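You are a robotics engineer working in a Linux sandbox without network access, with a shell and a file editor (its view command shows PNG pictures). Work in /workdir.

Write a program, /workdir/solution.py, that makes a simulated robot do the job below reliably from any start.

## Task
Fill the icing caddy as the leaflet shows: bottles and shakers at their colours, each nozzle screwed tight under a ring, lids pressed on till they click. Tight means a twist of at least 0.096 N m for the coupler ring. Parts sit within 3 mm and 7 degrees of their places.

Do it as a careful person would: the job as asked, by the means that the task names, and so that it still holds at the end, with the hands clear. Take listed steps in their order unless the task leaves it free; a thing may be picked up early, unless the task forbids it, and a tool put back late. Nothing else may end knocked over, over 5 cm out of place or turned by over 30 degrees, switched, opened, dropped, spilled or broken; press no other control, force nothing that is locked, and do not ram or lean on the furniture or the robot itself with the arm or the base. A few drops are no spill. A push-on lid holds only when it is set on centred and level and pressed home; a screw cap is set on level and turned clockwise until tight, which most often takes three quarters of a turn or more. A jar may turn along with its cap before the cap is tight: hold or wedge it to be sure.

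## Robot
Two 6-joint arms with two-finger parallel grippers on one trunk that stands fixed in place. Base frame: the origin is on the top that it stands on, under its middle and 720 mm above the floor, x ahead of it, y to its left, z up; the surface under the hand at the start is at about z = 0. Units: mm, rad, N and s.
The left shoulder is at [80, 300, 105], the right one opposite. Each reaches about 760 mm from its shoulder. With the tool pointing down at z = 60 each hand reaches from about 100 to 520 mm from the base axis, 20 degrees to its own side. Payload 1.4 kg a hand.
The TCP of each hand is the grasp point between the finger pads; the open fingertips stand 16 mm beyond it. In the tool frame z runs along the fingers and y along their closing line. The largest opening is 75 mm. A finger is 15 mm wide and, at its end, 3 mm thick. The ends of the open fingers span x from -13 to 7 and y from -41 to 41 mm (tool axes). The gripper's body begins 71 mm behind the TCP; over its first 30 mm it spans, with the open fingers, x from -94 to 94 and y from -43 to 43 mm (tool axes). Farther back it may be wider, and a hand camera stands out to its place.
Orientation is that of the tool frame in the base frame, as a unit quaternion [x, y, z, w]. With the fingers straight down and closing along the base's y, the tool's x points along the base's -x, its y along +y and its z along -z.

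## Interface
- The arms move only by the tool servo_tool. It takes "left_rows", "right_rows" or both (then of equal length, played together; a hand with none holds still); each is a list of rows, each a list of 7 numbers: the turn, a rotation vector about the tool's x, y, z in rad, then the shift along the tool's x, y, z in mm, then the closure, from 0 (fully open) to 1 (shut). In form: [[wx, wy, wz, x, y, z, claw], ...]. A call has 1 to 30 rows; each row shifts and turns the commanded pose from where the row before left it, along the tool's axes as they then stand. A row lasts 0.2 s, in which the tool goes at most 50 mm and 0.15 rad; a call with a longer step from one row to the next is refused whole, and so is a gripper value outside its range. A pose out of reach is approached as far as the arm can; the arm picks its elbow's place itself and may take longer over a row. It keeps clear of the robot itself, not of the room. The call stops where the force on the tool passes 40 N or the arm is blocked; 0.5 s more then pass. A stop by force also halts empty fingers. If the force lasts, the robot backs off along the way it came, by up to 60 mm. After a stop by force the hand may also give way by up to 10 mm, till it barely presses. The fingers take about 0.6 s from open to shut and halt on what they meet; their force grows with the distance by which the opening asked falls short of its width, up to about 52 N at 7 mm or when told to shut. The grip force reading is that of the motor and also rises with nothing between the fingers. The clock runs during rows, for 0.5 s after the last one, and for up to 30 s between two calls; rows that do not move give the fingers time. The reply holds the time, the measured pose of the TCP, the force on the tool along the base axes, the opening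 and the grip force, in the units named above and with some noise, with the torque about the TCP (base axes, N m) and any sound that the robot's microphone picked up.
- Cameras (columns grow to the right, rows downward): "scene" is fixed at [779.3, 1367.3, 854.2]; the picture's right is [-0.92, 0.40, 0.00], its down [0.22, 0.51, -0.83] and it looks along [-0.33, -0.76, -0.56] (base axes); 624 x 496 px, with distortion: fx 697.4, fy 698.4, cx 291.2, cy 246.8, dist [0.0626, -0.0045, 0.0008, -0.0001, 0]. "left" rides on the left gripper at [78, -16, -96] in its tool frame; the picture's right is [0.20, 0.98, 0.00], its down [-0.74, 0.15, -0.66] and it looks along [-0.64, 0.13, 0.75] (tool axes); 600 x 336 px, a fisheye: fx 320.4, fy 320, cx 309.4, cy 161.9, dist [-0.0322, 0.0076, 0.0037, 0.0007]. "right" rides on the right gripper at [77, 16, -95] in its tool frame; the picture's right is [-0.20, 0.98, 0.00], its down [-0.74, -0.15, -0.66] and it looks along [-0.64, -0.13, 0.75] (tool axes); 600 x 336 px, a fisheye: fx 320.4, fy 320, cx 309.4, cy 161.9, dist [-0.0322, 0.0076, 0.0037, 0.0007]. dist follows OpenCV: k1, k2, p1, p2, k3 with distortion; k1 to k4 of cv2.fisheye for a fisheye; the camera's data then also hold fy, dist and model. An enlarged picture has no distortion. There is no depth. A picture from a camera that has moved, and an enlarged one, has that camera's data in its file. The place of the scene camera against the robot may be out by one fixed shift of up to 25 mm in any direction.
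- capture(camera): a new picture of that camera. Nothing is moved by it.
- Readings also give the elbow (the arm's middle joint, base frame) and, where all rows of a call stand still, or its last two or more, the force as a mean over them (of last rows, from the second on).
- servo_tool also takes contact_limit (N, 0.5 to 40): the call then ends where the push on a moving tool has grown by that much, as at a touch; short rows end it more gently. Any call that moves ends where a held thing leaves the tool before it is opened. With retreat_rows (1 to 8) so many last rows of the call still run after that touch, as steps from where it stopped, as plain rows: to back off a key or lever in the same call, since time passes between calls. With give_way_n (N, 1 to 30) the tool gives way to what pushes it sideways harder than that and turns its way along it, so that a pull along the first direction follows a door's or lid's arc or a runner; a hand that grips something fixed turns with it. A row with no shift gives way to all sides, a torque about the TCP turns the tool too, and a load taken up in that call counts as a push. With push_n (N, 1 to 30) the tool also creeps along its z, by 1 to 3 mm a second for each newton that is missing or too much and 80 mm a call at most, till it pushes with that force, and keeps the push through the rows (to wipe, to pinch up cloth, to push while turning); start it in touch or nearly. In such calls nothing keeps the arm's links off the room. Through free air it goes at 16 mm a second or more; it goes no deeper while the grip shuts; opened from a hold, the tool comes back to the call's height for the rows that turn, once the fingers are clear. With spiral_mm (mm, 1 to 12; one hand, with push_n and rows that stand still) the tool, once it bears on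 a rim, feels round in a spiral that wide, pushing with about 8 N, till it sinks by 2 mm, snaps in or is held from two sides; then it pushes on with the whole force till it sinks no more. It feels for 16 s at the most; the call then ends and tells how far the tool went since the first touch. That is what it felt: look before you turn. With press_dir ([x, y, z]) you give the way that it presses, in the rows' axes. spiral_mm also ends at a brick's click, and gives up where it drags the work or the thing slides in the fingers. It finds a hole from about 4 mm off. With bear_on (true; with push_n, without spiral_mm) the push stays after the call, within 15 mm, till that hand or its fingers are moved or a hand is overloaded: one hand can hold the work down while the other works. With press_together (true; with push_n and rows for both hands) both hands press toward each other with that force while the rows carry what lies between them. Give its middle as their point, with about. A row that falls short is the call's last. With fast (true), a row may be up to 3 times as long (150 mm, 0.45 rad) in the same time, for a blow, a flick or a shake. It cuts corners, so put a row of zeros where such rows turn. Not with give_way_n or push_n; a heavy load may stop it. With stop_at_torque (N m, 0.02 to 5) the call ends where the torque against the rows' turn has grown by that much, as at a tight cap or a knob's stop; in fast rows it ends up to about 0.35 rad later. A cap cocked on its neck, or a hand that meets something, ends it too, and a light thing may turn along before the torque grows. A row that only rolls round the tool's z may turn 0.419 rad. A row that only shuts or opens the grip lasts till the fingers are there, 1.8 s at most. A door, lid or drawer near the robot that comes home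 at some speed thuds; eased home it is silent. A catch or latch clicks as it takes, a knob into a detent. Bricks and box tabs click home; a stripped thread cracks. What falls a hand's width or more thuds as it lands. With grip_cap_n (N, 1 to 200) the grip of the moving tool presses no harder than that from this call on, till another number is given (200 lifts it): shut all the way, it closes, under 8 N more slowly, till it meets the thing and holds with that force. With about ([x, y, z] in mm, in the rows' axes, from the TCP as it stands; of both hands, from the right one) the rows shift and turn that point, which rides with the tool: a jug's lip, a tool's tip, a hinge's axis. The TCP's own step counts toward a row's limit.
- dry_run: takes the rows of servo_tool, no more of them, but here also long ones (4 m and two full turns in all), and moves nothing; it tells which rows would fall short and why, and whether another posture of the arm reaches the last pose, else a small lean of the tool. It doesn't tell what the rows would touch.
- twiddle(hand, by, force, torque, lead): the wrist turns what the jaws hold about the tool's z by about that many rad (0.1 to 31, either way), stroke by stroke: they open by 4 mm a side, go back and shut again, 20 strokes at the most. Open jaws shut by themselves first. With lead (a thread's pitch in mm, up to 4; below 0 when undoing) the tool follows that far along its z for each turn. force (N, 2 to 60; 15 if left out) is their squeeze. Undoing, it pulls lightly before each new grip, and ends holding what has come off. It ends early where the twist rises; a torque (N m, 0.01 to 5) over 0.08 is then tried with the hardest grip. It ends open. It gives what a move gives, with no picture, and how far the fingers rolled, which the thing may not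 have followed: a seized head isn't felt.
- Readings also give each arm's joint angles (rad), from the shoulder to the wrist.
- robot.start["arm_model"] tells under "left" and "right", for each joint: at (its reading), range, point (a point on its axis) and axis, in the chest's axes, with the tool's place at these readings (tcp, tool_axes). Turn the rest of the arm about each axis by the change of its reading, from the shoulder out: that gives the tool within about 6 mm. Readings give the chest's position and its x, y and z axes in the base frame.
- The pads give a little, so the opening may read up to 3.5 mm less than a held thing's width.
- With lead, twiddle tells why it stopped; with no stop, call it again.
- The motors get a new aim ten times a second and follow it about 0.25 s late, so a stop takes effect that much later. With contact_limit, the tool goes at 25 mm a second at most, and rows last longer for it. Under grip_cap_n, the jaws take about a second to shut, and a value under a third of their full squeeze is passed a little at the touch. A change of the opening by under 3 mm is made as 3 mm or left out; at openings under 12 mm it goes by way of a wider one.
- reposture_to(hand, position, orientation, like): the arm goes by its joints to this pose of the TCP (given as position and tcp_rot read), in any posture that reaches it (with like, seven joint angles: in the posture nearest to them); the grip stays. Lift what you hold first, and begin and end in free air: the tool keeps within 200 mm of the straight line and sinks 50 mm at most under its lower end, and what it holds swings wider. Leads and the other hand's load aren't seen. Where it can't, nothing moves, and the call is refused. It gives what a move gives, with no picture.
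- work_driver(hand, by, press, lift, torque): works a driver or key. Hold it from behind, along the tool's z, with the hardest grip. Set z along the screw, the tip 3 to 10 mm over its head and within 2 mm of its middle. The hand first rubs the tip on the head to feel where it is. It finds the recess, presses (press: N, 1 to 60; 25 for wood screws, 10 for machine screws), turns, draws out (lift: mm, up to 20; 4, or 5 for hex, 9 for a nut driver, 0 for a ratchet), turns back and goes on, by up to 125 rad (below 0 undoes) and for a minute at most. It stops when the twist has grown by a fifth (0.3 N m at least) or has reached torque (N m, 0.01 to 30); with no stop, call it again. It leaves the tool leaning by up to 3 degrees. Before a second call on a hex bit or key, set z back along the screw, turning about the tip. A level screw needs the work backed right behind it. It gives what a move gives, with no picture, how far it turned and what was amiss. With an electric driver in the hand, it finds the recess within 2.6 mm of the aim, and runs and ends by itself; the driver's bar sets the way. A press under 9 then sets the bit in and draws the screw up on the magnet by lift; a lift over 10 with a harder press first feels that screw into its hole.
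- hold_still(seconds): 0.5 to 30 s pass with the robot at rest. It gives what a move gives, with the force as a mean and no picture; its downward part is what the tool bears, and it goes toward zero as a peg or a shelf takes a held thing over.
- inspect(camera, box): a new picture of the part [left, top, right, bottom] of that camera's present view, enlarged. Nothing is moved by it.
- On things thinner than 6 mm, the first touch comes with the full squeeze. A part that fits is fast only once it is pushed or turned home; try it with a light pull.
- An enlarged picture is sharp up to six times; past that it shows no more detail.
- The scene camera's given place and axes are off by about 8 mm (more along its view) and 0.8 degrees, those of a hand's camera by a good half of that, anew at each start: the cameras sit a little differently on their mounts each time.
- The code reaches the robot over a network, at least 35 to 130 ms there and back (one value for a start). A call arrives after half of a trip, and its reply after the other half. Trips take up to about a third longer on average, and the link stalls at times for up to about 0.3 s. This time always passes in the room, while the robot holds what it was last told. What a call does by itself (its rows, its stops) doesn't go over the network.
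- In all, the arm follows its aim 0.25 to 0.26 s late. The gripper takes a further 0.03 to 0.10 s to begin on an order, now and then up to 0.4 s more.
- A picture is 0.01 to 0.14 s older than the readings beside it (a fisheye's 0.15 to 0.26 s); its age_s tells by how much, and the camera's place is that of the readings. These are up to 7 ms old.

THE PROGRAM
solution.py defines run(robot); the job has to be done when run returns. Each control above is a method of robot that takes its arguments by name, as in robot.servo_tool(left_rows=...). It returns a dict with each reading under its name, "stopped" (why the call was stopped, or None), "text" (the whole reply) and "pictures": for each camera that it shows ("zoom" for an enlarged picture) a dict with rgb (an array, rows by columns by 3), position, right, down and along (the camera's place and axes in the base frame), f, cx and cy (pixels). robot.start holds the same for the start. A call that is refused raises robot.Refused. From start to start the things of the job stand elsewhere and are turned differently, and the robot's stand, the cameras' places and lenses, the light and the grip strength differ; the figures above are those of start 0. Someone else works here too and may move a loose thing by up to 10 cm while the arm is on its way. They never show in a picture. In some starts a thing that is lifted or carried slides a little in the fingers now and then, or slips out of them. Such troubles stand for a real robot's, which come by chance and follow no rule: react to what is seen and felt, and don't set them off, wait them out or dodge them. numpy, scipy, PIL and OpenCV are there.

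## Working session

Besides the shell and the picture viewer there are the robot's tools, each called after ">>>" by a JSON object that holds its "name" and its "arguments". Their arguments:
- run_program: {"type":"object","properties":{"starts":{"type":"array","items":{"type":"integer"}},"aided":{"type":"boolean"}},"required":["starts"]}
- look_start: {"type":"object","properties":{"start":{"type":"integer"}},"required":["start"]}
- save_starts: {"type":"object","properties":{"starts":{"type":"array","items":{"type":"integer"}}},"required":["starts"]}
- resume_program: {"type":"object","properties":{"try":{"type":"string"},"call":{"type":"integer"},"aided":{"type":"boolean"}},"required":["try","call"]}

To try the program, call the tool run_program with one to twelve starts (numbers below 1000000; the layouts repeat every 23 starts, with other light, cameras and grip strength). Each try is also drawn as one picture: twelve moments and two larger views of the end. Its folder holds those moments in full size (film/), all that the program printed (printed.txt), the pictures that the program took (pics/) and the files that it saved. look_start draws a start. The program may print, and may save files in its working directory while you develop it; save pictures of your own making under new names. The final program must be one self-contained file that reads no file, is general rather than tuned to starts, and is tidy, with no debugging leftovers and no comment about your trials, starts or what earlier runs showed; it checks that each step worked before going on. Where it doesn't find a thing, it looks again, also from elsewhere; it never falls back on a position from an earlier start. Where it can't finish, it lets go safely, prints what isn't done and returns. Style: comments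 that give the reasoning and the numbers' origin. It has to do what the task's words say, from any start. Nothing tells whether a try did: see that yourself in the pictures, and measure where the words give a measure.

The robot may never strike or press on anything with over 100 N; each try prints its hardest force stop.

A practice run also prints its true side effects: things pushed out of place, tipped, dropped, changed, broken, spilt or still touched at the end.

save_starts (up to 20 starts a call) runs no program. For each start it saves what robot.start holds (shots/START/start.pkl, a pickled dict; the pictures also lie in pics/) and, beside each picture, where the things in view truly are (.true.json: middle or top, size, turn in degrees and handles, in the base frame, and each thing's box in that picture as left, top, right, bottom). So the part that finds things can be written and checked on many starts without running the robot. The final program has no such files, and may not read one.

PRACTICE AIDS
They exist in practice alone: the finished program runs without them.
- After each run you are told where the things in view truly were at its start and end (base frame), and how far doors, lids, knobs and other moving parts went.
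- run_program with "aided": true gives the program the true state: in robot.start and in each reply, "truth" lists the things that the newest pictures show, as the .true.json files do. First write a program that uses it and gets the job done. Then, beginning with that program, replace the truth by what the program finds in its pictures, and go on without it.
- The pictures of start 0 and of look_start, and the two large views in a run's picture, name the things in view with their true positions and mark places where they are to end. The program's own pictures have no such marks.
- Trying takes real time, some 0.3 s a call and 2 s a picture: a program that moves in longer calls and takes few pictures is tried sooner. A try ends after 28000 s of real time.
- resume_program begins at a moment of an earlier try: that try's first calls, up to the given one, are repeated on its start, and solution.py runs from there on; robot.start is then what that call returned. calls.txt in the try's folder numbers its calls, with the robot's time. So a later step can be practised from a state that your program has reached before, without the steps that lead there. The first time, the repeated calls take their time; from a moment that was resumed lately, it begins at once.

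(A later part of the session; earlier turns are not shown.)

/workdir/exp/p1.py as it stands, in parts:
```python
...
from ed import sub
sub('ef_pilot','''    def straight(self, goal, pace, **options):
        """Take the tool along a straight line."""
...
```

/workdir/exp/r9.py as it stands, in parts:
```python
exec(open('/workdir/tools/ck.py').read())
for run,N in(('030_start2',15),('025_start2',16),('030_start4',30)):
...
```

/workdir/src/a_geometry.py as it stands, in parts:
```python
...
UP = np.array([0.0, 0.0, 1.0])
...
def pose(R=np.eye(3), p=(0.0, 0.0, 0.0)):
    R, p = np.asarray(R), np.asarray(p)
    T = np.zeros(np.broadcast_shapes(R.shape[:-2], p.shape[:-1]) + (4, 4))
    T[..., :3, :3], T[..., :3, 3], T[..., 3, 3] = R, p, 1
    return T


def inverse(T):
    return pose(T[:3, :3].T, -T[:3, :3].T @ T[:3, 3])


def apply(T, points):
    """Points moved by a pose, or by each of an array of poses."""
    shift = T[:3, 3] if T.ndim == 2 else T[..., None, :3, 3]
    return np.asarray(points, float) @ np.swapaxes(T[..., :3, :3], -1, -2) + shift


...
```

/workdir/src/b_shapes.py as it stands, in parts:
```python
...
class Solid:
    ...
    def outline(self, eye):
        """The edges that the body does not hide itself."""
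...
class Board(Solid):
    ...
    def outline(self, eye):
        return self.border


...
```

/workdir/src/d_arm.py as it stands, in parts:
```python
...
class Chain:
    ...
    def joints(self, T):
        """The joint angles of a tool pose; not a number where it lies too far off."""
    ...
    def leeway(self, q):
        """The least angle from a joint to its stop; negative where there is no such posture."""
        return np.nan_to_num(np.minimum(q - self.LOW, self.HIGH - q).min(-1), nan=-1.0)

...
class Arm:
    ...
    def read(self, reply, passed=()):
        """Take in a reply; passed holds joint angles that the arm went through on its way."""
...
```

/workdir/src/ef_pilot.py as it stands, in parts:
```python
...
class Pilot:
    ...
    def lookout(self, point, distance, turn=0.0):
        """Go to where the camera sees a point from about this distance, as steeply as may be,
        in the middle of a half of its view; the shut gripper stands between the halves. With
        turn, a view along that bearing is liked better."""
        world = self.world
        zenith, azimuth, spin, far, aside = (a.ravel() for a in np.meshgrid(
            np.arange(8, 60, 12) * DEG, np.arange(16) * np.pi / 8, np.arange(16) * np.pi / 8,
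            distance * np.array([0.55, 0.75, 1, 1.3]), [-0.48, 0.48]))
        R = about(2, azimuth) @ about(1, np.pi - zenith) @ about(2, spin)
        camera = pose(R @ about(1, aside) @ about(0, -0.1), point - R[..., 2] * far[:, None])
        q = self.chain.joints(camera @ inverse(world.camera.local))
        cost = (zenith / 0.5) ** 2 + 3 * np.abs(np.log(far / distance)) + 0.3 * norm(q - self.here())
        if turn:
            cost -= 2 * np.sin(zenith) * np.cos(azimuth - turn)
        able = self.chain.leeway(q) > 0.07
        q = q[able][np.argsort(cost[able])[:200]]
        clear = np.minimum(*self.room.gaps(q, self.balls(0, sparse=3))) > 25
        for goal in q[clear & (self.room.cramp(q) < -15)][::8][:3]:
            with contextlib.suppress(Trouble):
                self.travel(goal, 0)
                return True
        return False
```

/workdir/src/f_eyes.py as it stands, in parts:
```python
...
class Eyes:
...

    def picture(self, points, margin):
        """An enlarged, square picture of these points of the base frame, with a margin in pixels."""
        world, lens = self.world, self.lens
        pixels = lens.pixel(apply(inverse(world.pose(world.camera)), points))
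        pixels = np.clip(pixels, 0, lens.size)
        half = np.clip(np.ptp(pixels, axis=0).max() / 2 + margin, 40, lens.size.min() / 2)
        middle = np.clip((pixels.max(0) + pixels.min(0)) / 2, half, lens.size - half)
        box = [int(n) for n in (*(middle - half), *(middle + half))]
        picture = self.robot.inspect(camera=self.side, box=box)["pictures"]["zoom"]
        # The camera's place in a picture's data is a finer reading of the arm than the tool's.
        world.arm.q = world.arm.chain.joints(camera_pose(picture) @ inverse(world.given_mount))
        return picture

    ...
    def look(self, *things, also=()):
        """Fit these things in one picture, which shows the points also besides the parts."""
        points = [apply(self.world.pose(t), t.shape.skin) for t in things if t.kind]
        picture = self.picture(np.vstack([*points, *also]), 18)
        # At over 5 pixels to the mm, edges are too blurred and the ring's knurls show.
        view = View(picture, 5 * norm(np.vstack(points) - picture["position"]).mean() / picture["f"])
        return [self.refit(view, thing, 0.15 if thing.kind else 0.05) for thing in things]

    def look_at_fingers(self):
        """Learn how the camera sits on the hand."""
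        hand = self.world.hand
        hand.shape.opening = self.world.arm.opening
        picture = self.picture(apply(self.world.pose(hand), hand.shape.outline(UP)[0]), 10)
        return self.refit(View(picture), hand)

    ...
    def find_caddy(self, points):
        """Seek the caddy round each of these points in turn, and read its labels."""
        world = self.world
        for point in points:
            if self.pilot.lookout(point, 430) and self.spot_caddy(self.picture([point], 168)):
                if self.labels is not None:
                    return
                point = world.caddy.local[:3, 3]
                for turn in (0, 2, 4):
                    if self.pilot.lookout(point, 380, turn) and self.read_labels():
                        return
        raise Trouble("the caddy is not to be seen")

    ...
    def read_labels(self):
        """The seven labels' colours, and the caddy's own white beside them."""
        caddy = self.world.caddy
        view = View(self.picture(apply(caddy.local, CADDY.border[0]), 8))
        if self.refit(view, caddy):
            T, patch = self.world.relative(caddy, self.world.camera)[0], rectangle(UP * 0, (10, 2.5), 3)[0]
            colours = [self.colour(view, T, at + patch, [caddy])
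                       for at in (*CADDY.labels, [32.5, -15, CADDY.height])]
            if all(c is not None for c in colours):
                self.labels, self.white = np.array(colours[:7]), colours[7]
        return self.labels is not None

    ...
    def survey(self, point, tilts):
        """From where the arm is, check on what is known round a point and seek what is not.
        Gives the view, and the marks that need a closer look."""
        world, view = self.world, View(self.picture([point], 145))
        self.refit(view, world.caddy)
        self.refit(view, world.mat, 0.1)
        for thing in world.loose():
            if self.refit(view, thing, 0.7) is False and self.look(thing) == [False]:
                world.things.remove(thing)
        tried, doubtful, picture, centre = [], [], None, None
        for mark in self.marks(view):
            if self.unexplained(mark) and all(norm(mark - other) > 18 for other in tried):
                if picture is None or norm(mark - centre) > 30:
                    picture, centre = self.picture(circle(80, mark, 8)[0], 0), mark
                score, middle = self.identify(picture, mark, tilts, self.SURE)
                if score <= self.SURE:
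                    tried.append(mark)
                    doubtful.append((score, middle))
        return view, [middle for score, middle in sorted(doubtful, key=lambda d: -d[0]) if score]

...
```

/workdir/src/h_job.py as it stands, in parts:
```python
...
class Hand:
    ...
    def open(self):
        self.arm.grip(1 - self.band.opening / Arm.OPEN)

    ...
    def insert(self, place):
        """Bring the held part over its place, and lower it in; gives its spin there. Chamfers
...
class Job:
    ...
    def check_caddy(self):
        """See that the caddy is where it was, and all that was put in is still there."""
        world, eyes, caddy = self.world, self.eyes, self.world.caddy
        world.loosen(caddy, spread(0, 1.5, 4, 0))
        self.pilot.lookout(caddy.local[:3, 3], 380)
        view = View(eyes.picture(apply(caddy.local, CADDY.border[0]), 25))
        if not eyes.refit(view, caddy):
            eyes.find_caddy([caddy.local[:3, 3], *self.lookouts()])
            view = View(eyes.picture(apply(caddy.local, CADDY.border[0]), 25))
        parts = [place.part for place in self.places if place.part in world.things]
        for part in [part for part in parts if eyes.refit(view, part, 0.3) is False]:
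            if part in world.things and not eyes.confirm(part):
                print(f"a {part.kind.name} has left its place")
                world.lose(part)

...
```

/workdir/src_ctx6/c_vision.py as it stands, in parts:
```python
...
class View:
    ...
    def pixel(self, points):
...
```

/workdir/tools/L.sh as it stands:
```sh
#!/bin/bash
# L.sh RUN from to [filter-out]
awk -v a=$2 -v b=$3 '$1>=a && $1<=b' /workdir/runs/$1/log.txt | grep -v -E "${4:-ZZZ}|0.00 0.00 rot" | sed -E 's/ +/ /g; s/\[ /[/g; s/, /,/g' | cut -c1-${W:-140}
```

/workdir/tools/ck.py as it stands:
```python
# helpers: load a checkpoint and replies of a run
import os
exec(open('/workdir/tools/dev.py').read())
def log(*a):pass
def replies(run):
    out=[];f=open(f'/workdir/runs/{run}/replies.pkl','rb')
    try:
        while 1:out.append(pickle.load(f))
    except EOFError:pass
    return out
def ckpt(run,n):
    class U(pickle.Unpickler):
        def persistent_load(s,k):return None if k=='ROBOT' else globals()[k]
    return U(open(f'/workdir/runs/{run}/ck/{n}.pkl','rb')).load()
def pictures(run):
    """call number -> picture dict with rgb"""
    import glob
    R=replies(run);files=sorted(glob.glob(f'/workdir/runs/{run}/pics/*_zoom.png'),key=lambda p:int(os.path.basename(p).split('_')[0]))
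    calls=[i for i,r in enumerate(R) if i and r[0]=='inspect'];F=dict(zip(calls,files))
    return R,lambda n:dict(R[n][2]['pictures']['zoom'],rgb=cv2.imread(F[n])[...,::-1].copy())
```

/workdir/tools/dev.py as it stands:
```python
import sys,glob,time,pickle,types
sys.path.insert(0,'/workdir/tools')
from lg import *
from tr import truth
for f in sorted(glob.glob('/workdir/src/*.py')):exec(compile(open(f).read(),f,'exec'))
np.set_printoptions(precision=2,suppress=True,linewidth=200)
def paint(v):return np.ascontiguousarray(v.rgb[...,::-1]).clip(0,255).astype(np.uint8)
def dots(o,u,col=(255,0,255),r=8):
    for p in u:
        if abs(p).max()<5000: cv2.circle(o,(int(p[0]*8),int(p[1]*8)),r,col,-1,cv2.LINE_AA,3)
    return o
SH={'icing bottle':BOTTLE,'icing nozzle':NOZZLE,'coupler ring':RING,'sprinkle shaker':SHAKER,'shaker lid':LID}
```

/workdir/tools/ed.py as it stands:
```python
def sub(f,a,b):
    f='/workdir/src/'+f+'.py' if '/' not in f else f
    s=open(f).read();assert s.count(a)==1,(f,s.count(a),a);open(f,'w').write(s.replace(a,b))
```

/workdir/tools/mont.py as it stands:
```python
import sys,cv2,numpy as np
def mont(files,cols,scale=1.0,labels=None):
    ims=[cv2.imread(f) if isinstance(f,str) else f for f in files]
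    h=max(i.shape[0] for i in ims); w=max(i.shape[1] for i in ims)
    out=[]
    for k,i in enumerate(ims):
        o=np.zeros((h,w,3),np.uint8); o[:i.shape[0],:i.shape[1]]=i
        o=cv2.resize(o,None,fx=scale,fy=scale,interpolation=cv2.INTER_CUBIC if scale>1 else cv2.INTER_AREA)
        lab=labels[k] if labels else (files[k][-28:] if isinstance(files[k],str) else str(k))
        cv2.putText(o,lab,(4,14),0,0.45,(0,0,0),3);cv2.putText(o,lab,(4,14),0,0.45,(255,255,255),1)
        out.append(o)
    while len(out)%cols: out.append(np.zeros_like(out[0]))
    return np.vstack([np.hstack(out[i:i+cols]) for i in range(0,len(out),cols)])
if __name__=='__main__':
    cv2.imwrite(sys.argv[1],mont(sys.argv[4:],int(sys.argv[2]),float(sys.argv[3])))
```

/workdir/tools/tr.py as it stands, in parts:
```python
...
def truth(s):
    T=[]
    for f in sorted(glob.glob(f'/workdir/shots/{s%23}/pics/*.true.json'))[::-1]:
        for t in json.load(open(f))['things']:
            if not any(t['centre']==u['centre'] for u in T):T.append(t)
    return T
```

```bash
cd /workdir; cat > /tmp/e.py <<'E'
import sys;sys.path.insert(0,'/workdir/tools')
from ed import sub
s=open('/workdir/src/f_eyes.py').read()
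a=s.index('    def picture(self, points, margin):');b=s.index('        picture = self.robot.inspect(')
s=s[:a]+'''    def picture(self, points, margin):
        """An enlarged picture of these points of the base frame, with a margin in rad. It shows a
        square of the plane z = 1 in the camera's frame, which is kept inside the lens's field."""
        world, lens = self.world, self.lens
        field = np.tan(np.minimum(lens.centre, lens.size - lens.centre) / lens.f)
        points = apply(inverse(world.pose(world.camera)), points)
        flat = np.clip(points[:, :2] / np.maximum(points[:, 2:], 1), -field, field)
        half = np.clip(np.ptp(flat, axis=0).max() / 2 + margin, 0.12, field.min())
        middle = np.clip((flat.max(0) + flat.min(0)) / 2, half - field, field - half)
        corners = [[*(middle + offset), 1] for offset in itertools.product((-half, half), repeat=2)]
        box = np.sort(lens.pixel(np.array(corners)), 0)[1:3].ravel().round().astype(int).tolist()
'''+s[b:]
s=s.replace('*also]), 18)','*also]), 0.06)').replace('hand.shape.outline(UP)[0]), 10)','hand.shape.outline(UP)[0]), 0.03)')
s=s.replace('self.picture([point], 168)','self.picture([point], 0.6)').replace('self.picture([point], 145)','self.picture([point], 0.6)')
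s=s.replace('CADDY.border[0]), 8))','CADDY.border[0]), 0.03))')
open('/workdir/src/f_eyes.py','w').write(s)
s=open('/workdir/src/h_job.py').read()
s=s.replace('CADDY.border[0]), 25))','CADDY.border[0]), 0.08))')
open('/workdir/src/h_job.py','w').write(s)
sub('ef_pilot','''        q = self.chain.joints(camera @ inverse(world.camera.local))
''','''        tools = camera @ inverse(world.camera.local)
        q = self.chain.joints(tools)
''')
sub('ef_pilot','''        able = self.chain.leeway(q) > 0.07
''','''        able = (self.chain.leeway(q) > 0.07) & (tools[:, 2, 3] > self.room.unknown + 50)
''')
E
python3 /tmp/e.py; grep -n "picture(" src/*.py | cut -c1-150; grep -E "found|TROUBLE|cpu|PLAN lid" runs/030_start4/log.txt | sed -E 's/ +/ /g' | cut -c1-110;  grep -E "TROUBLE|cpu" runs/030_start10/log.txt
```

```text
src/f_eyes.py:39:    def picture(self, points, margin):
src/f_eyes.py:77:        picture = self.picture(np.vstack([*points, *also]), 0.06)
src/f_eyes.py:86:        picture = self.picture(apply(self.world.pose(hand), hand.shape.outline(UP)[0]), 0.03)
src/f_eyes.py:101:            if self.pilot.lookout(point, 430) and self.spot_caddy(self.picture([point], 0.6)):
src/f_eyes.py:137:        view = View(self.picture(apply(caddy.local, CADDY.border[0]), 0.03))
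src/f_eyes.py:228:        world, view = self.world, View(self.picture([point], 0.6))
src/f_eyes.py:238:                    picture, centre = self.picture(circle(80, mark, 8)[0], 0), mark
src/f_eyes.py:248:            view = View(self.picture(circle(110, mark, 8)[0], 0), 0.6)
src/f_eyes.py:251:            self.identify(self.picture(circle(70, mark, 8)[0], 0), mark, tilts, self.SEEN)
src/h_job.py:440:        view = View(eyes.picture(apply(caddy.local, CADDY.border[0]), 0.08))
src/h_job.py:443:            view = View(eyes.picture(apply(caddy.local, CADDY.border[0]), 0.08))
9 found bottle [673.4 550.5 49. ] 0 0.72 [52. 81. 28.]
10 found bottle [601.1 482.9 49. ] 0 0.81 [82. 43. 38.]
11 found bottle [729.9 467.1 49. ] 0 0.70 [84. 50. 22.]
12 found shaker [515.7 488.4 32. ] 0 0.79 [85. 49. 20.]
13 found bottle [668.9 406.9 49. ] 0 0.72 [56. 60. 57.]
14 found shaker [593.5 573.1 32. ] 0 0.76 [67. 48. 57.]
20 found lid [270.8 73.7 12.5] 0 0.86 [39. 75. 53.]
21 found lid [212.2 -5.3 9.8] 0 0.82 [43. 74. 51.]
22 found ring [221.2 123.5 13.5] 0 0.77 [66. 60. 44.]
23 found lid [353. -21. 10.2] 18 0.70 [35. 77. 53.]
24 found ring [172.5 150.6 13.5] 0 0.69 [67. 60. 43.]
25 found ring [171.4 73.6 13.5] 0 0.71 [68. 60. 42.]
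26 found ring [121.7 123.4 13.5] 0 0.71 [67. 60. 43.]
28 found nozzle [144.4 333.3 16. ] 0 0.66 [76. 58. 29.]
29 found nozzle [170.9 226.9 19.8] 0 0.72 [76. 61. 23.]
39 found nozzle [276.4 448.9 16. ] 0 0.64 [76. 58. 30.]
43 found nozzle [197.3 361.4 16. ] 0 0.67 [76. 58. 30.]
49 found shaker [488. 665.5 26. ] 0 0.77 [92. 34. 20.]
53 cpu 15.024954201 {'bottle': 4, 'nozzle': 4, 'ring': 4, 'shaker': 3, 'lid': 3}
898 PLAN lid of the red shaker 2.3 at [269.9 74.1 6. ] lean 0 w 34.5 q [-0.91, 0.34, 1.84, 0.96, 0.01, 0.66] t
923 PLAN lid of the purple shaker 3.7 at [211.1 -5.2 3.6] lean 1 w 34.5 q [-1.17, 0.46, 1.67, 1.0, 0.02, 0.5] 
948 PLAN lid of the brown shaker 15.3 at [350.4 -19.7 4.1] lean 18 w 34.5 q [-0.84, 0.25, 2.11, 0.06, -0.02, -
954 TROUBLE a lid is no longer where it was
1171 TROUBLE no lid is to be found within reach
1371 TROUBLE no lid is to be found within reach
172 cpu 47.526967569 {'bottle': 4, 'nozzle': 4, 'ring': 4, 'shaker': 3, 'lid': 3}
251 TROUBLE a nozzle is no longer where it was
```

View /workdir/runs/030_start4/film/11_2209s.png

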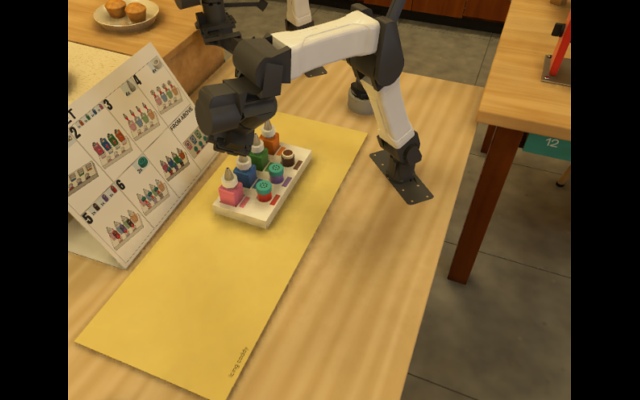

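```bash
cd /workdir && ls && wc -l src/* && W=200 tools/L.sh 030_start4 940 975 | head -80
```

```text
exp
pics
runs
shots
solution.py
src
src_ctx5
src_ctx6
start0
tools
v
   139 src/a_geometry.py
   221 src/b_shapes.py
    45 src/bb_kinds.py
   222 src/c_vision.py
   212 src/d_arm.py
   193 src/e_world.py
    93 src/ee_room.py
   113 src/ef_pilot.py
   294 src/f_eyes.py
   139 src/g_plan.py
   473 src/h_job.py
    12 src/i_run.py
  2156 total
940 move [1. -7. -8. 12. 3. 0.] t 1598.5 F [-0.7,0.1,3.4] M [0.05,0.03,0.03] open 33.1 gf 53.1 
941 fit lid 0.83 0.90 rot [-0.1 0.1 0. ] xyz [0. 0.1 -0.2]
941 pushed rot [-0. -0.3 0.1] xyz [0. -0.3 -0.1]
942 reply t 1599.7 F [-0.2,0.2,10.0] M [0.06,0.06,-0.03] open 33.1 gf 53.3 
943 reply t 1600.9 F [-1.6,0.4,15.5] M [0.03,0.02,0.0] open 33.1 gf 53.2 
944 reply t 1602.0 F [-0.9,0.0,20.9] M [0.04,0.04,0.01] open 33.1 gf 53.4 heard: snap
947 move [-0. -8. 6. -8. 2. -0.] t 1606.3 F [0.3,-1.3,-1.0] M [0.02,0.03,0.05] open 46.2 gf 0.0 
948 fit Caddy 0.63 0.29 rot [-0. -0.1 0.1] xyz [-0.1 -0.2 -0.3]
948 fit shaker 0.74 0.08 rot [-0.1 0.1 0.1] xyz [-0.1 0.1 -0.8]
948 fit lid 0.82 1.00 rot [-0.3 0.1 0.1] xyz [-0.2 -0.9 0.6]
948 placed [True,None,True] rot [-0.2 0.4 -170. ] xyz [0.2 -0.2 0.1]
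948 CHECKPOINT 948
948 PLAN lid of the brown shaker 15.3 at [350.4 -19.7 4.1] lean 18 w 34.5 q [-0.84,0.25,2.11,0.06,-0.02,-0.03] tilt 42 halt (array([204.5,56.5,13.3]),25)
948 route 15 16.28
949 move [-0. -0. -2. 6. 11. 1.] t 1613.3 F [1.0,-0.3,0.4] M [0.03,0.04,0.01] open 46.2 gf 0.0 
950 fit lid 0.08 1.00 rot [0.3 0. 0. ] xyz [-0.4 1.4 0.3]
950 fit lid 0.47 0.50 rot [7.3 0.9 1.1] xyz [10.3 -9.7 -8.6]
951 move [-0. -4. 8. -14. -2. 2.] t 1615.6 F [-3.3,1.1,-0.1] M [-0.05,0.01,0.02] open 46.2 gf 0.1 
952 move [-3. -11. -8. 19. 5. 2.] t 1617.5 F [-0.6,2.2,4.0] M [-0.01,0.03,-0.06] open 46.2 gf 0.1 
953 fit lid 0.29 0.90 rot [-2.9 -0.3 -0.4] xyz [-5.1 2.3 2.7]
953 fit lid 0.28 0.88 rot [-2.9 -0.6 -0.5] xyz [-7.5 1.6 5.1]
954 fit lid 0.25 0.94 rot [-1. 0. -0.2] xyz [-6.2 3.3 -3. ]
954 fit lid 0.38 0.92 rot [-2.9 -0.5 -0.5] xyz [-6.7 2.2 0.9]
954 TROUBLE a lid is no longer where it was
955 move [7. -2. 5. -6. 0. -0.] t 1620.1 F [-1.0,0.2,0.1] M [-0.01,-0.03,0.04] open 46.2 gf 0.0 
955 route 14 37.06
956 move [-4. -2. -8. 6. -8. 2.] t 1625.1 F [-0.4,-0.7,-0.9] M [0.04,-0.06,-0.02] open 0.0 gf 37.8 
957 fit Caddy 0.78 0.69 rot [0. -0.1 -0.1] xyz [-0.2 0.4 -0.7]
957 fit bottle 0.72 0.24 rot [-0.1 0.2 0.1] xyz [0.4 1. 0.3]
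957 fit nozzle 0.53 0.51 rot [0.1 0.1 -0.1] xyz [-0.1 0.5 -0.3]
957 fit nozzle 0.50 0.43 rot [-0.3 0.1 0.3] xyz [-0.1 -0.9 -0.3]
957 fit nozzle 0.59 0.51 rot [-0.4 -0.2 0.2] xyz [-0.4 0.3 -1.5]
957 fit nozzle 0.56 0.53 rot [0.1 -0.4 -0.2] xyz [-0.4 -0.7 -0. ]
957 fit ring 0.68 0.66 rot [0. 0.2 -0. ] xyz [-0.5 0.3 -0.1]
957 fit ring 0.66 0.66 rot [-0. -0.1 0. ] xyz [-0.2 0.1 0.1]
957 fit ring 0.71 0.74 rot [0. -0.5 -0.1] xyz [-0.2 0. -0.5]
957 fit ring 0.59 0.71 rot [0.3 0. -0.2] xyz [0.1 0.3 0.2]
957 fit shaker 0.76 0.88 rot [0.1 -0.3 -0.1] xyz [0.3 0.1 -0.2]
957 fit lid 0.58 1.00 rot [0.1 0. -0.1] xyz [0.4 0.2 1.1]
957 fit lid 0.56 1.00 rot [0.1 0.1 -0. ] xyz [0.2 -0. 0.3]
957 CHECKPOINT 957
957 route 9 142.15
958 move [-1. 6. 11. -8. -8. -3.] t 1628.2 F [0.6,-0.3,0.8] M [0.04,-0.01,0.02] open 0.0 gf 37.9 
959 fit Caddy 0.74 0.31 rot [-0.1 -0.1 0.1] xyz [-0.3 1.1 -0.5]
959 fit Board 0.87 0.33 rot [-0. 0.2 0. ] xyz [1.1 -0.9 -0.5]
960 guess shaker 87 0.23 0.26 None
960 guess shaker 85 0.26 0.26 None
960 route 12 130.95
961 move [1. -3. -10. 9. 9. 4.] t 1631.6 F [0.5,0.6,-1.0] M [-0.01,0.03,-0.02] open 0.0 gf 37.1 
962 fit Caddy 0.80 0.57 rot [0.1 -0.2 -0.1] xyz [-1.9 -1.4 -0.4]
962 fit Board 0.95 0.23 rot [-0. 0. -0.] xyz [0.3 0.6 0.2]
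962 route 11 181.0
963 move [-0. -11. -1. -3. -14. 2.] t 1634.6 F [0.6,0.0,0.6] M [0.03,-0.03,0.01] open 0.0 gf 36.9 
964 fit Caddy 0.78 0.63 rot [0.1 0. -0.1] xyz [-0.9 -1.8 -1. ]
964 fit Board 0.98 0.19 rot [-0. -0. -0.] xyz [0. -0.2 0.2]
965 guess lid 89 0.16 1.00 [67. 61. 43.]
965 guess lid 90 0.22 1.00 [69. 59. 42.]
965 guess nozzle 104 0.22 1.00 [72. 60. 35.]
965 guess nozzle 104 0.17 1.00 [73. 60. 34.]
965 guess shaker 89 0.23 1.00 [73. 60. 34.]
965 guess shaker 90 0.23 1.00 [73. 59. 34.]
965 guess lid 179 0.12 1.00 [72. 60. 36.]
966 guess nozzle 104 0.23 1.00 [67. 60. 43.]
966 guess shaker 90 0.20 1.00 [67. 60. 43.]
966 guess lid 89 0.14 1.00 [68. 60. 43.]
966 guess nozzle 104 0.19 1.00 [68. 60. 43.]
966 guess nozzle 0 0.12 1.00 [67. 60. 43.]
966 guess lid 90 0.13 1.00 [68. 60. 43.]
966 guess bottle 0 0.07 1.00 [68. 60. 42.]
967 guess lid 90 0.13 0.12 None
967 guess lid 90 0.10 0.38 None
967 guess bottle 0 0.13 0.47 [68. 60. 41.]
967 guess bottle 0 0.16 0.46 [69. 60. 41.]
967 guess nozzle 104 0.00 0.00 None
967 guess shaker 89 0.20 0.47 [68. 60. 41.]
967 guess shaker 89 0.08 0.28 None
968 guess shaker 90 0.24 1.00 [73. 60. 34.]
968 guess shaker 90 0.25 1.00 [73. 60. 34.]
968 guess nozzle 104 0.13 1.00 [73. 59. 34.]
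968 guess lid 90 0.30 1.00 [73. 59. 35.]
```

```bash
cd /workdir && ls runs/030_start4/fits | awk -F_ '$1+0>=930 && $1+0<=1000' | head -50; ls runs/030_start4/fits | head -40
```

```text
931_lid_158.jpg
934_Caddy_160.jpg
934_lid_159.jpg
934_shaker_161.jpg
936_Caddy_163.jpg
936_lid_162.jpg
936_shaker_164.jpg
938_Caddy_166.jpg
938_lid_165.jpg
938_shaker_167.jpg
941_lid_168.jpg
950_lid_169.jpg
953_lid_170.jpg
953_lid_171.jpg
954_lid_172.jpg
954_lid_173.jpg
009_found_1.jpg
010_found_2.jpg
011_found_3.jpg
012_found_4.jpg
013_found_5.jpg
014_found_6.jpg
020_found_7.jpg
021_found_8.jpg
022_found_9.jpg
023_found_10.jpg
024_found_11.jpg
025_found_12.jpg
026_found_13.jpg
028_found_14.jpg
029_found_15.jpg
035_nozzle_16.jpg
035_nozzle_17.jpg
039_found_18.jpg
043_found_19.jpg
049_found_20.jpg
065_bottle_21.jpg
067_bottle_22.jpg
083_bottle_23.jpg
085_Caddy_25.jpg
085_bottle_24.jpg
087_Caddy_27.jpg
087_bottle_26.jpg
089_bottle_28.jpg
105_bottle_29.jpg
107_bottle_30.jpg
1174_nozzle_174.jpg
1174_nozzle_175.jpg
1174_nozzle_176.jpg
121_bottle_31.jpg
123_Caddy_33.jpg
123_bottle_32.jpg
125_Caddy_35.jpg
125_bottle_34.jpg
127_bottle_36.jpg
1374_nozzle_177.jpg
```

```bash
cd /workdir && python3 tools/mont.py v/a.png 3 1 runs/030_start4/fits/950_lid_169.jpg runs/030_start4/fits/953_lid_170.jpg runs/030_start4/fits/953_lid_171.jpg runs/030_start4/fits/954_lid_172.jpg runs/030_start4/fits/954_lid_173.jpg runs/030_start4/fits/0{20,21,22,23}_found_*.jpg; grep -n "lid" runs/030_start4/log.txt | grep -v "fit\|guess" | head -30; python3 - <<'E'
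import sys; sys.path.insert(0,'tools')
from ck import *
for t in truth(4):
    if 'lid' in t['name']: print(t)
E
```

```text
89:20 found lid [270.8  73.7  12.5] 0 0.86 [39. 75. 53.]
97:21 found lid [212.2  -5.3   9.8] 0 0.82 [43. 74. 51.]
113:23 found lid [353.  -21.   10.2] 18 0.70 [35. 77. 53.]
294:53 cpu 15.024954201 {'bottle': 4, 'nozzle': 4, 'ring': 4, 'shaker': 3, 'lid': 3}
1517:898 PLAN lid of the red shaker 2.3 at [269.9  74.1   6. ] lean 0 w 34.5 q [-0.91, 0.34, 1.84, 0.96, 0.01, 0.66] tilt 1 halt None
1554:923 PLAN lid of the purple shaker 3.7 at [211.1  -5.2   3.6] lean 1 w 34.5 q [-1.17, 0.46, 1.67, 1.0, 0.02, 0.5] tilt 2 halt None
1592:948 PLAN lid of the brown shaker 15.3 at [350.4 -19.7   4.1] lean 18 w 34.5 q [-0.84, 0.25, 2.11, 0.06, -0.02, -0.03] tilt 42 halt (array([204.5,  56.5,  13.3]), 25)
1603:954 TROUBLE a lid is no longer where it was
2453:1171 TROUBLE no lid is to be found within reach
3231:1371 TROUBLE no lid is to be found within reach
{'name': 'shaker lid', 'centre': [258.0, 74.0, 13.0], 'size': [34.0, 34.0, 13.0], 'yaw': -135.0, 'tilt': 0, 'foot_top_z': [6.0, 19.0], 'box': [268, 164, 284, 179]}
```

```bash
cd /workdir && cat src/f_eyes.py
```

```text
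# ---------------------------------------------------------------------------------------------
# Looking with the hand's camera
# ---------------------------------------------------------------------------------------------
def scan(view, camera, shape, rests, slack, tiles, size):
    """Poses on the table at which a shape's outline lies best on edges, as (merit, pose).

    Within a tile of the picture the outline hardly changes, so it is only slid about there.
    """
    slides = np.array(list(itertools.product(range(-size // 2, size // 2, slack), repeat=2)))
    to_camera, middle, found = inverse(camera), UP * shape.height / 2, []

    def placed(rest, pixel):
        centre = apply(rest, middle)
        return shifted(rest, view.meets(camera, pixel, centre[2] + MAT.height) - centre)

    for centre, rest in itertools.product(tiles, rests):
        _, pixels, normals = view.outline(shape, to_camera @ placed(rest, centre))
        every = 1 + len(pixels) // 80
        pixels, normals = pixels[::every], normals[::every]
        merit = all_round(view.support(pixels + slides[:, None], normals, slack), view.way(normals))
        found.append((merit.max(), rest, centre + slides[merit.argmax()]))
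    found.sort(key=lambda f: -f[0])
    return [(merit, placed(rest, pixel)) for merit, rest, pixel in found[:8]]


class Eyes:
    """Takes pictures, finds things in them, and tells the world what they show."""

    SEEN = 0.4  # true fits score 0.5 to 0.9 from near; clutter and shadows stay under 0.35
    FAINT, SURE = 0.3, 0.55  # from afar, a score between these may be either

    def __init__(self, robot, pilot):
        self.robot, self.pilot, self.world, self.room = robot, pilot, pilot.world, pilot.room
        self.side = pilot.arm.side
        self.lens = View(robot.start["pictures"][self.side])
        self.labels = self.white = None
        self.random = np.random.default_rng(0)

    def picture(self, points, margin):
        """An enlarged picture of these points of the base frame, with a margin in rad. It shows a
        square of the plane z = 1 in the camera's frame, which is kept inside the lens's field."""
        world, lens = self.world, self.lens
        field = np.tan(np.minimum(lens.centre, lens.size - lens.centre) / lens.f)
        points = apply(inverse(world.pose(world.camera)), points)
        flat = np.clip(points[:, :2] / np.maximum(points[:, 2:], 1), -field, field)
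        half = np.clip(np.ptp(flat, axis=0).max() / 2 + margin, 0.12, field.min())
        middle = np.clip((flat.max(0) + flat.min(0)) / 2, half - field, field - half)
        corners = [[*(middle + offset), 1] for offset in itertools.product((-half, half), repeat=2)]
        box = np.sort(lens.pixel(np.array(corners)), 0)[1:3].ravel().round().astype(int).tolist()
        picture = self.robot.inspect(camera=self.side, box=box)["pictures"]["zoom"]
        # The camera's place in a picture's data is a finer reading of the arm than the tool's.
        world.arm.q = world.arm.chain.joints(camera_pose(picture) @ inverse(world.given_mount))
        return picture

    def refit(self, view, thing, least=0.15):
        """Fit a thing where it is thought to be. True if it is seen, False if it is not there,
        None if too little of it is in view to tell."""
        world, before = self.world, self.world.P.copy()
        for _ in range(2):
            fit = world.fit(view, thing)
            log("fit", thing, fit, view)
            if fit.shown >= least and fit.score >= self.SEEN:
                world.accept(thing, fit)
                return True
            if fit.shown < least or thing is world.mat:
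                break
            # Try once more, as if the arm and the thing were farther off than they are thought to be.
            world.P[18:24, 18:24] += np.diag((2 * World.SPREADS[18:24]) ** 2)
            if not thing.parent:
                world.loosen(thing, spread(0, 1, 4, 1))
        world.P = before
        return None if fit.shown < least else False

    def look(self, *things, also=()):
        """Fit these things in one picture, which shows the points also besides the parts."""
        points = [apply(self.world.pose(t), t.shape.skin) for t in things if t.kind]
        picture = self.picture(np.vstack([*points, *also]), 0.06)
        # At over 5 pixels to the mm, edges are too blurred and the ring's knurls show.
        view = View(picture, 5 * norm(np.vstack(points) - picture["position"]).mean() / picture["f"])
        return [self.refit(view, thing, 0.15 if thing.kind else 0.05) for thing in things]

    def look_at_fingers(self):
        """Learn how the camera sits on the hand."""
        hand = self.world.hand
        hand.shape.opening = self.world.arm.opening
        picture = self.picture(apply(self.world.pose(hand), hand.shape.outline(UP)[0]), 0.03)
        return self.refit(View(picture), hand)

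    def colour(self, view, T, points, but):
        """The median colour at points of a thing with the pose T in the camera's frame."""
        points = apply(T, points)
        free = view.holds(view.pixel(points)) & ~self.world.cover(but)(points)
        if free.mean() < 0.4:
            return None
        return unit(np.median(view.sample(view.rgb, view.pixel(points[free])), 0))

    def find_caddy(self, points):
        """Seek the caddy round each of these points in turn, and read its labels."""
        world = self.world
        for point in points:
            if self.pilot.lookout(point, 430) and self.spot_caddy(self.picture([point], 0.6)):
                if self.labels is not None:
                    return
                point = world.caddy.local[:3, 3]
                for turn in (0, 2, 4):
                    if self.pilot.lookout(point, 380, turn) and self.read_labels():
                        return
        raise Trouble("the caddy is not to be seen")

    def spot_caddy(self, picture):
        """Seek the caddy at any turn. Till it is found, the camera may be 5 degrees off."""
        world, view = self.world, View(picture, 0.45)
        camera = world.pose(world.camera)
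        rests = [pose(about(2, a * DEG)) for a in range(0, 360, 6)]
        tiles = itertools.product(*(range(34, n, 68) for n in view.size))
        doubt = in_axes(spread(3, 2, 5, 12), camera[:3, :3].T)
        cover = world.cover([t for t in world.things if t.parent or not t.kind])
        fits = [Fit(view, CADDY, inverse(camera) @ T, doubt, cover, 2)
                for _, T in scan(view, camera, CADDY, rests, 4, tiles, 68)]
        fit = Fit(View(picture), CADDY, max(fits, key=lambda f: f.merit).pose, doubt / 10, cover)
        log("caddy", fit.score, fit.shown)
        if fit.score < 0.55 or fit.shown < 0.6:
            return False
        T = camera @ fit.pose
        level = pose(about(2, bearing(T[:3, 0])), [*T[:2, 3], MAT.height]), spread(0.05, 10, 40, 0.3)
        world.caddy = world.caddy or world.add(CADDY, *level)
        world.put(world.caddy, *level)
        world.accept(world.caddy, fit)
        if not world.mat:  # it lies square under the caddy, with more of it to the left
            world.mat = world.add(MAT, world.caddy.local @ pose(p=[-103, -14, -MAT.height]),
                                  spread(0.02, 1, 10, 0.1))
        return True

    def read_labels(self):
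        """The seven labels' colours, and the caddy's own white beside them."""
        caddy = self.world.caddy
        view = View(self.picture(apply(caddy.local, CADDY.border[0]), 0.03))
        if self.refit(view, caddy):
            T, patch = self.world.relative(caddy, self.world.camera)[0], rectangle(UP * 0, (10, 2.5), 3)[0]
            colours = [self.colour(view, T, at + patch, [caddy])
                       for at in (*CADDY.labels, [32.5, -15, CADDY.height])]
            if all(c is not None for c in colours):
                self.labels, self.white = np.array(colours[:7]), colours[7]
        return self.labels is not None

    def plausible(self, kind, colour):
        """Bottles and shakers have a label's colour, rings are as white as the caddy, lids teal."""
        if colour is None:
            return False
        if kind in (BOTTLES, SHAKERS):
            labels = self.labels[:4] if kind is BOTTLES else self.labels[4:]
            return norm(labels - colour).min() < 0.27
        red, green, _ = colour / self.white
        return {RINGS: norm(colour - self.white) < 0.13, LIDS: green > 1.15 * red,
                NOZZLES: green < 1.15 * red}[kind]

    def vacant(self, points):
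        """Whether loose parts could lie at these points of the table."""
        world = self.world
        on_mat, base = apply(inverse(world.mat.local), points), world.chain.base[:2]
        plan = points[..., :2]
        return ((on_mat[..., 1] < MAT.half[1] + 15) & (MAT.distance(on_mat) < 300) & (norm(plan - base) < 800)
                & (box_distance(np.abs(plan) - np.abs(base), PLATE.half[:2]) > 0) & (norm(plan) > 45)
                & (box_distance(apply(inverse(world.caddy.local), points)[..., :2], CADDY.half[:2]) > 0))

    def in_sight(self, points):
        """Whether neither a thing nor the robot stands between the camera and these points."""
        world = self.world
        camera = world.pose(world.camera)
        sights = np.linspace(camera[:3, 3], points, 20)
        shoulder, elbow, *_ = world.chain.links(world.arm.q)
        gaps = [segment_distance(sights, a, b).min(0) - radius
                for a, b, radius in [*self.room.rods, (shoulder, elbow, 40)]]
        return (np.min(gaps, 0) > 0) & ~world.cover([world.mat])(apply(inverse(camera), points))

    def marks(self, view):
        """Points over the table round which edges run every way, the plainest first. Parts come
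        to 0.065 and more on this measure, the grain of wood and of the picture to 0.04."""
        maps, camera = view.edge_maps(0), self.world.pose(self.world.camera)
        busy = np.min([cv2.GaussianBlur(a + b, (0, 0), 9) for a, b in zip(maps[::2], maps[1::2])], 0)
        rows, columns = np.nonzero((busy == cv2.dilate(busy, disc(12))) & (busy > 0.05))
        pixels = np.c_[columns, rows][np.argsort(-busy[rows, columns])]
        return [view.meets(camera, pixel, 20) for pixel in pixels]

    def unexplained(self, mark):
        """Whether a mark is in the open, and not on or at the edge of something known."""
        return self.vacant(mark) and self.in_sight(mark + circle(4, UP * 0, 6)[0]).all() \
            and self.room.free(mark - UP * 12) > 3

    def identify(self, picture, mark, tilts, least):
        """Add the part that lies at a mark, if it scores over least; give its score and middle.
        Of the shapes that fit, the one that accounts for the most edge is taken. tilts tells in
        how many ways each kind may have fallen."""
        world, fine, coarse = self.world, View(picture), View(picture, 0.45)
        camera = world.pose(world.camera)
        at = apply(inverse(camera), mark)
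        guesses, found = [], []
        for kind in KINDS:
            size = int(1.7 * kind.shape.size * coarse.f[0] / at[2])
            for rests in [kind.standing] + kind.fallen[:tilts[kind]]:
                best = scan(coarse, camera, kind.shape, rests, 2 + size // 100, [coarse.pixel(at)], size)
                guesses += [(merit, kind, T) for merit, T in best[:2] if merit > 0.12]
        for _, kind, T in sorted(guesses, key=lambda guess: -guess[0])[:7]:
            middle = apply(T, UP * kind.shape.height / 2)
            if self.room.free(middle) < 3 or any(norm(middle - world.middle(t)) < 18 for t in world.loose()):
                continue
            T, doubt = world.resting(kind, T, 2)
            fit = Fit(fine, kind.shape, inverse(camera) @ T,
                      in_axes(doubt + spread(0.5, 0, 0, 3), camera[:3, :3].T), world.cover([]), 2)
            colour = self.colour(fine, fit.pose, kind.paint, [])
            log("guess", kind, fit, fine, colour)
            if fit.score > self.FAINT and fit.shown > 0.55 and self.plausible(kind, colour):
                edge = (fit.score - self.FAINT) * len(fit.outline(fit.pose)[0]) ** 0.5
                found.append((edge, kind, T, doubt, fit, colour))
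        if not found:
            return 0.0, mark
        _, kind, T, doubt, fit, colour = max(found, key=lambda f: f[0])
        if fit.score > least:
            thing = world.add(kind.shape, T, doubt + spread(0, 0, 20, 0))
            thing.kind, thing.colour = kind, colour
            world.accept(thing, fit)
            log("found", thing, fit, fine)
        return fit.score, apply(camera @ fit.pose, UP * kind.shape.height / 2)

    def survey(self, point, tilts):
        """From where the arm is, check on what is known round a point and seek what is not.
        Gives the view, and the marks that need a closer look."""
        world, view = self.world, View(self.picture([point], 0.6))
        self.refit(view, world.caddy)
        self.refit(view, world.mat, 0.1)
        for thing in world.loose():
            if self.refit(view, thing, 0.7) is False and self.look(thing) == [False]:
                world.things.remove(thing)
        tried, doubtful, picture, centre = [], [], None, None
        for mark in self.marks(view):
            if self.unexplained(mark) and all(norm(mark - other) > 18 for other in tried):
                if picture is None or norm(mark - centre) > 30:
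                    picture, centre = self.picture(circle(80, mark, 8)[0], 0), mark
                score, middle = self.identify(picture, mark, tilts, self.SURE)
                if score <= self.SURE:
                    tried.append(mark)
                    doubtful.append((score, middle))
        return view, [middle for score, middle in sorted(doubtful, key=lambda d: -d[0]) if score]

    def examine(self, mark, tilts):
        """Go close to a mark and add the part that lies there, if any."""
        if self.room.free(mark) > 3 and self.pilot.lookout(mark, 210):
            view = View(self.picture(circle(110, mark, 8)[0], 0), 0.6)
            for thing in self.world.loose():
                self.refit(view, thing, 0.7)
            self.identify(self.picture(circle(70, mark, 8)[0], 0), mark, tilts, self.SEEN)

    def confirm(self, thing):
        """Whether a thing is still there: it is, unless two closer looks from aside miss it."""
        missed = 0
        for turn in (1, 3, 5):
            if missed < 2 and self.pilot.lookout(self.world.middle(thing), 220, turn):
                seen = self.look(thing.parent, thing)[1]
                if seen:
                    return True
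                missed += seen is False
        return missed < 2

    def search(self, kinds, near=None):
        """Look the table over till all parts of these kinds are known, beginning near a point
        or else on the mat. What a first round misses is sought from nearer and from aside."""
        world = self.world
        spots = apply(world.mat.local, list(itertools.product(range(-600, 601, 40), range(-420, 181, 40), [10])))
        spots = spots[self.vacant(spots)]
        far = MAT.distance(apply(inverse(world.mat.local), spots)) if near is None else norm(spots - near)
        close = norm(spots[:, None] - spots) < 140  # what one picture is sure to cover

        def complete():
            return all(len(world.all(kind)) >= kind.count for kind in kinds)

        for again in range(3):
            # Rings, lids and bottles stand unless they were dropped; the others may lie anyway.
            tilts = {kind: 2 if kind in kinds and (again or near is not None) else
                     int(kind in (NOZZLES, SHAKERS)) for kind in KINDS}
            unseen, examined = np.exp(-np.maximum(far, 0) / 100), []
            for _ in range(14):
                if complete():
                    return
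                best = (close @ unseen).argmax()
                turn = self.random.uniform(0, 2 * np.pi) if again else 0
                if self.pilot.lookout(spots[best], 300 if again else 380, turn):
                    view, doubtful = self.survey(spots[best], tilts)
                    pixels = view.pixel(apply(inverse(world.pose(world.camera)), spots))
                    unseen[view.holds(pixels, 35) & self.in_sight(spots)] = 0
                    for mark in doubtful:
                        if not complete() and all(norm(mark - other) > 25 for other in examined):
                            self.examine(mark, tilts)
                            examined.append(mark)
                unseen[close[best]] *= 0.3
```

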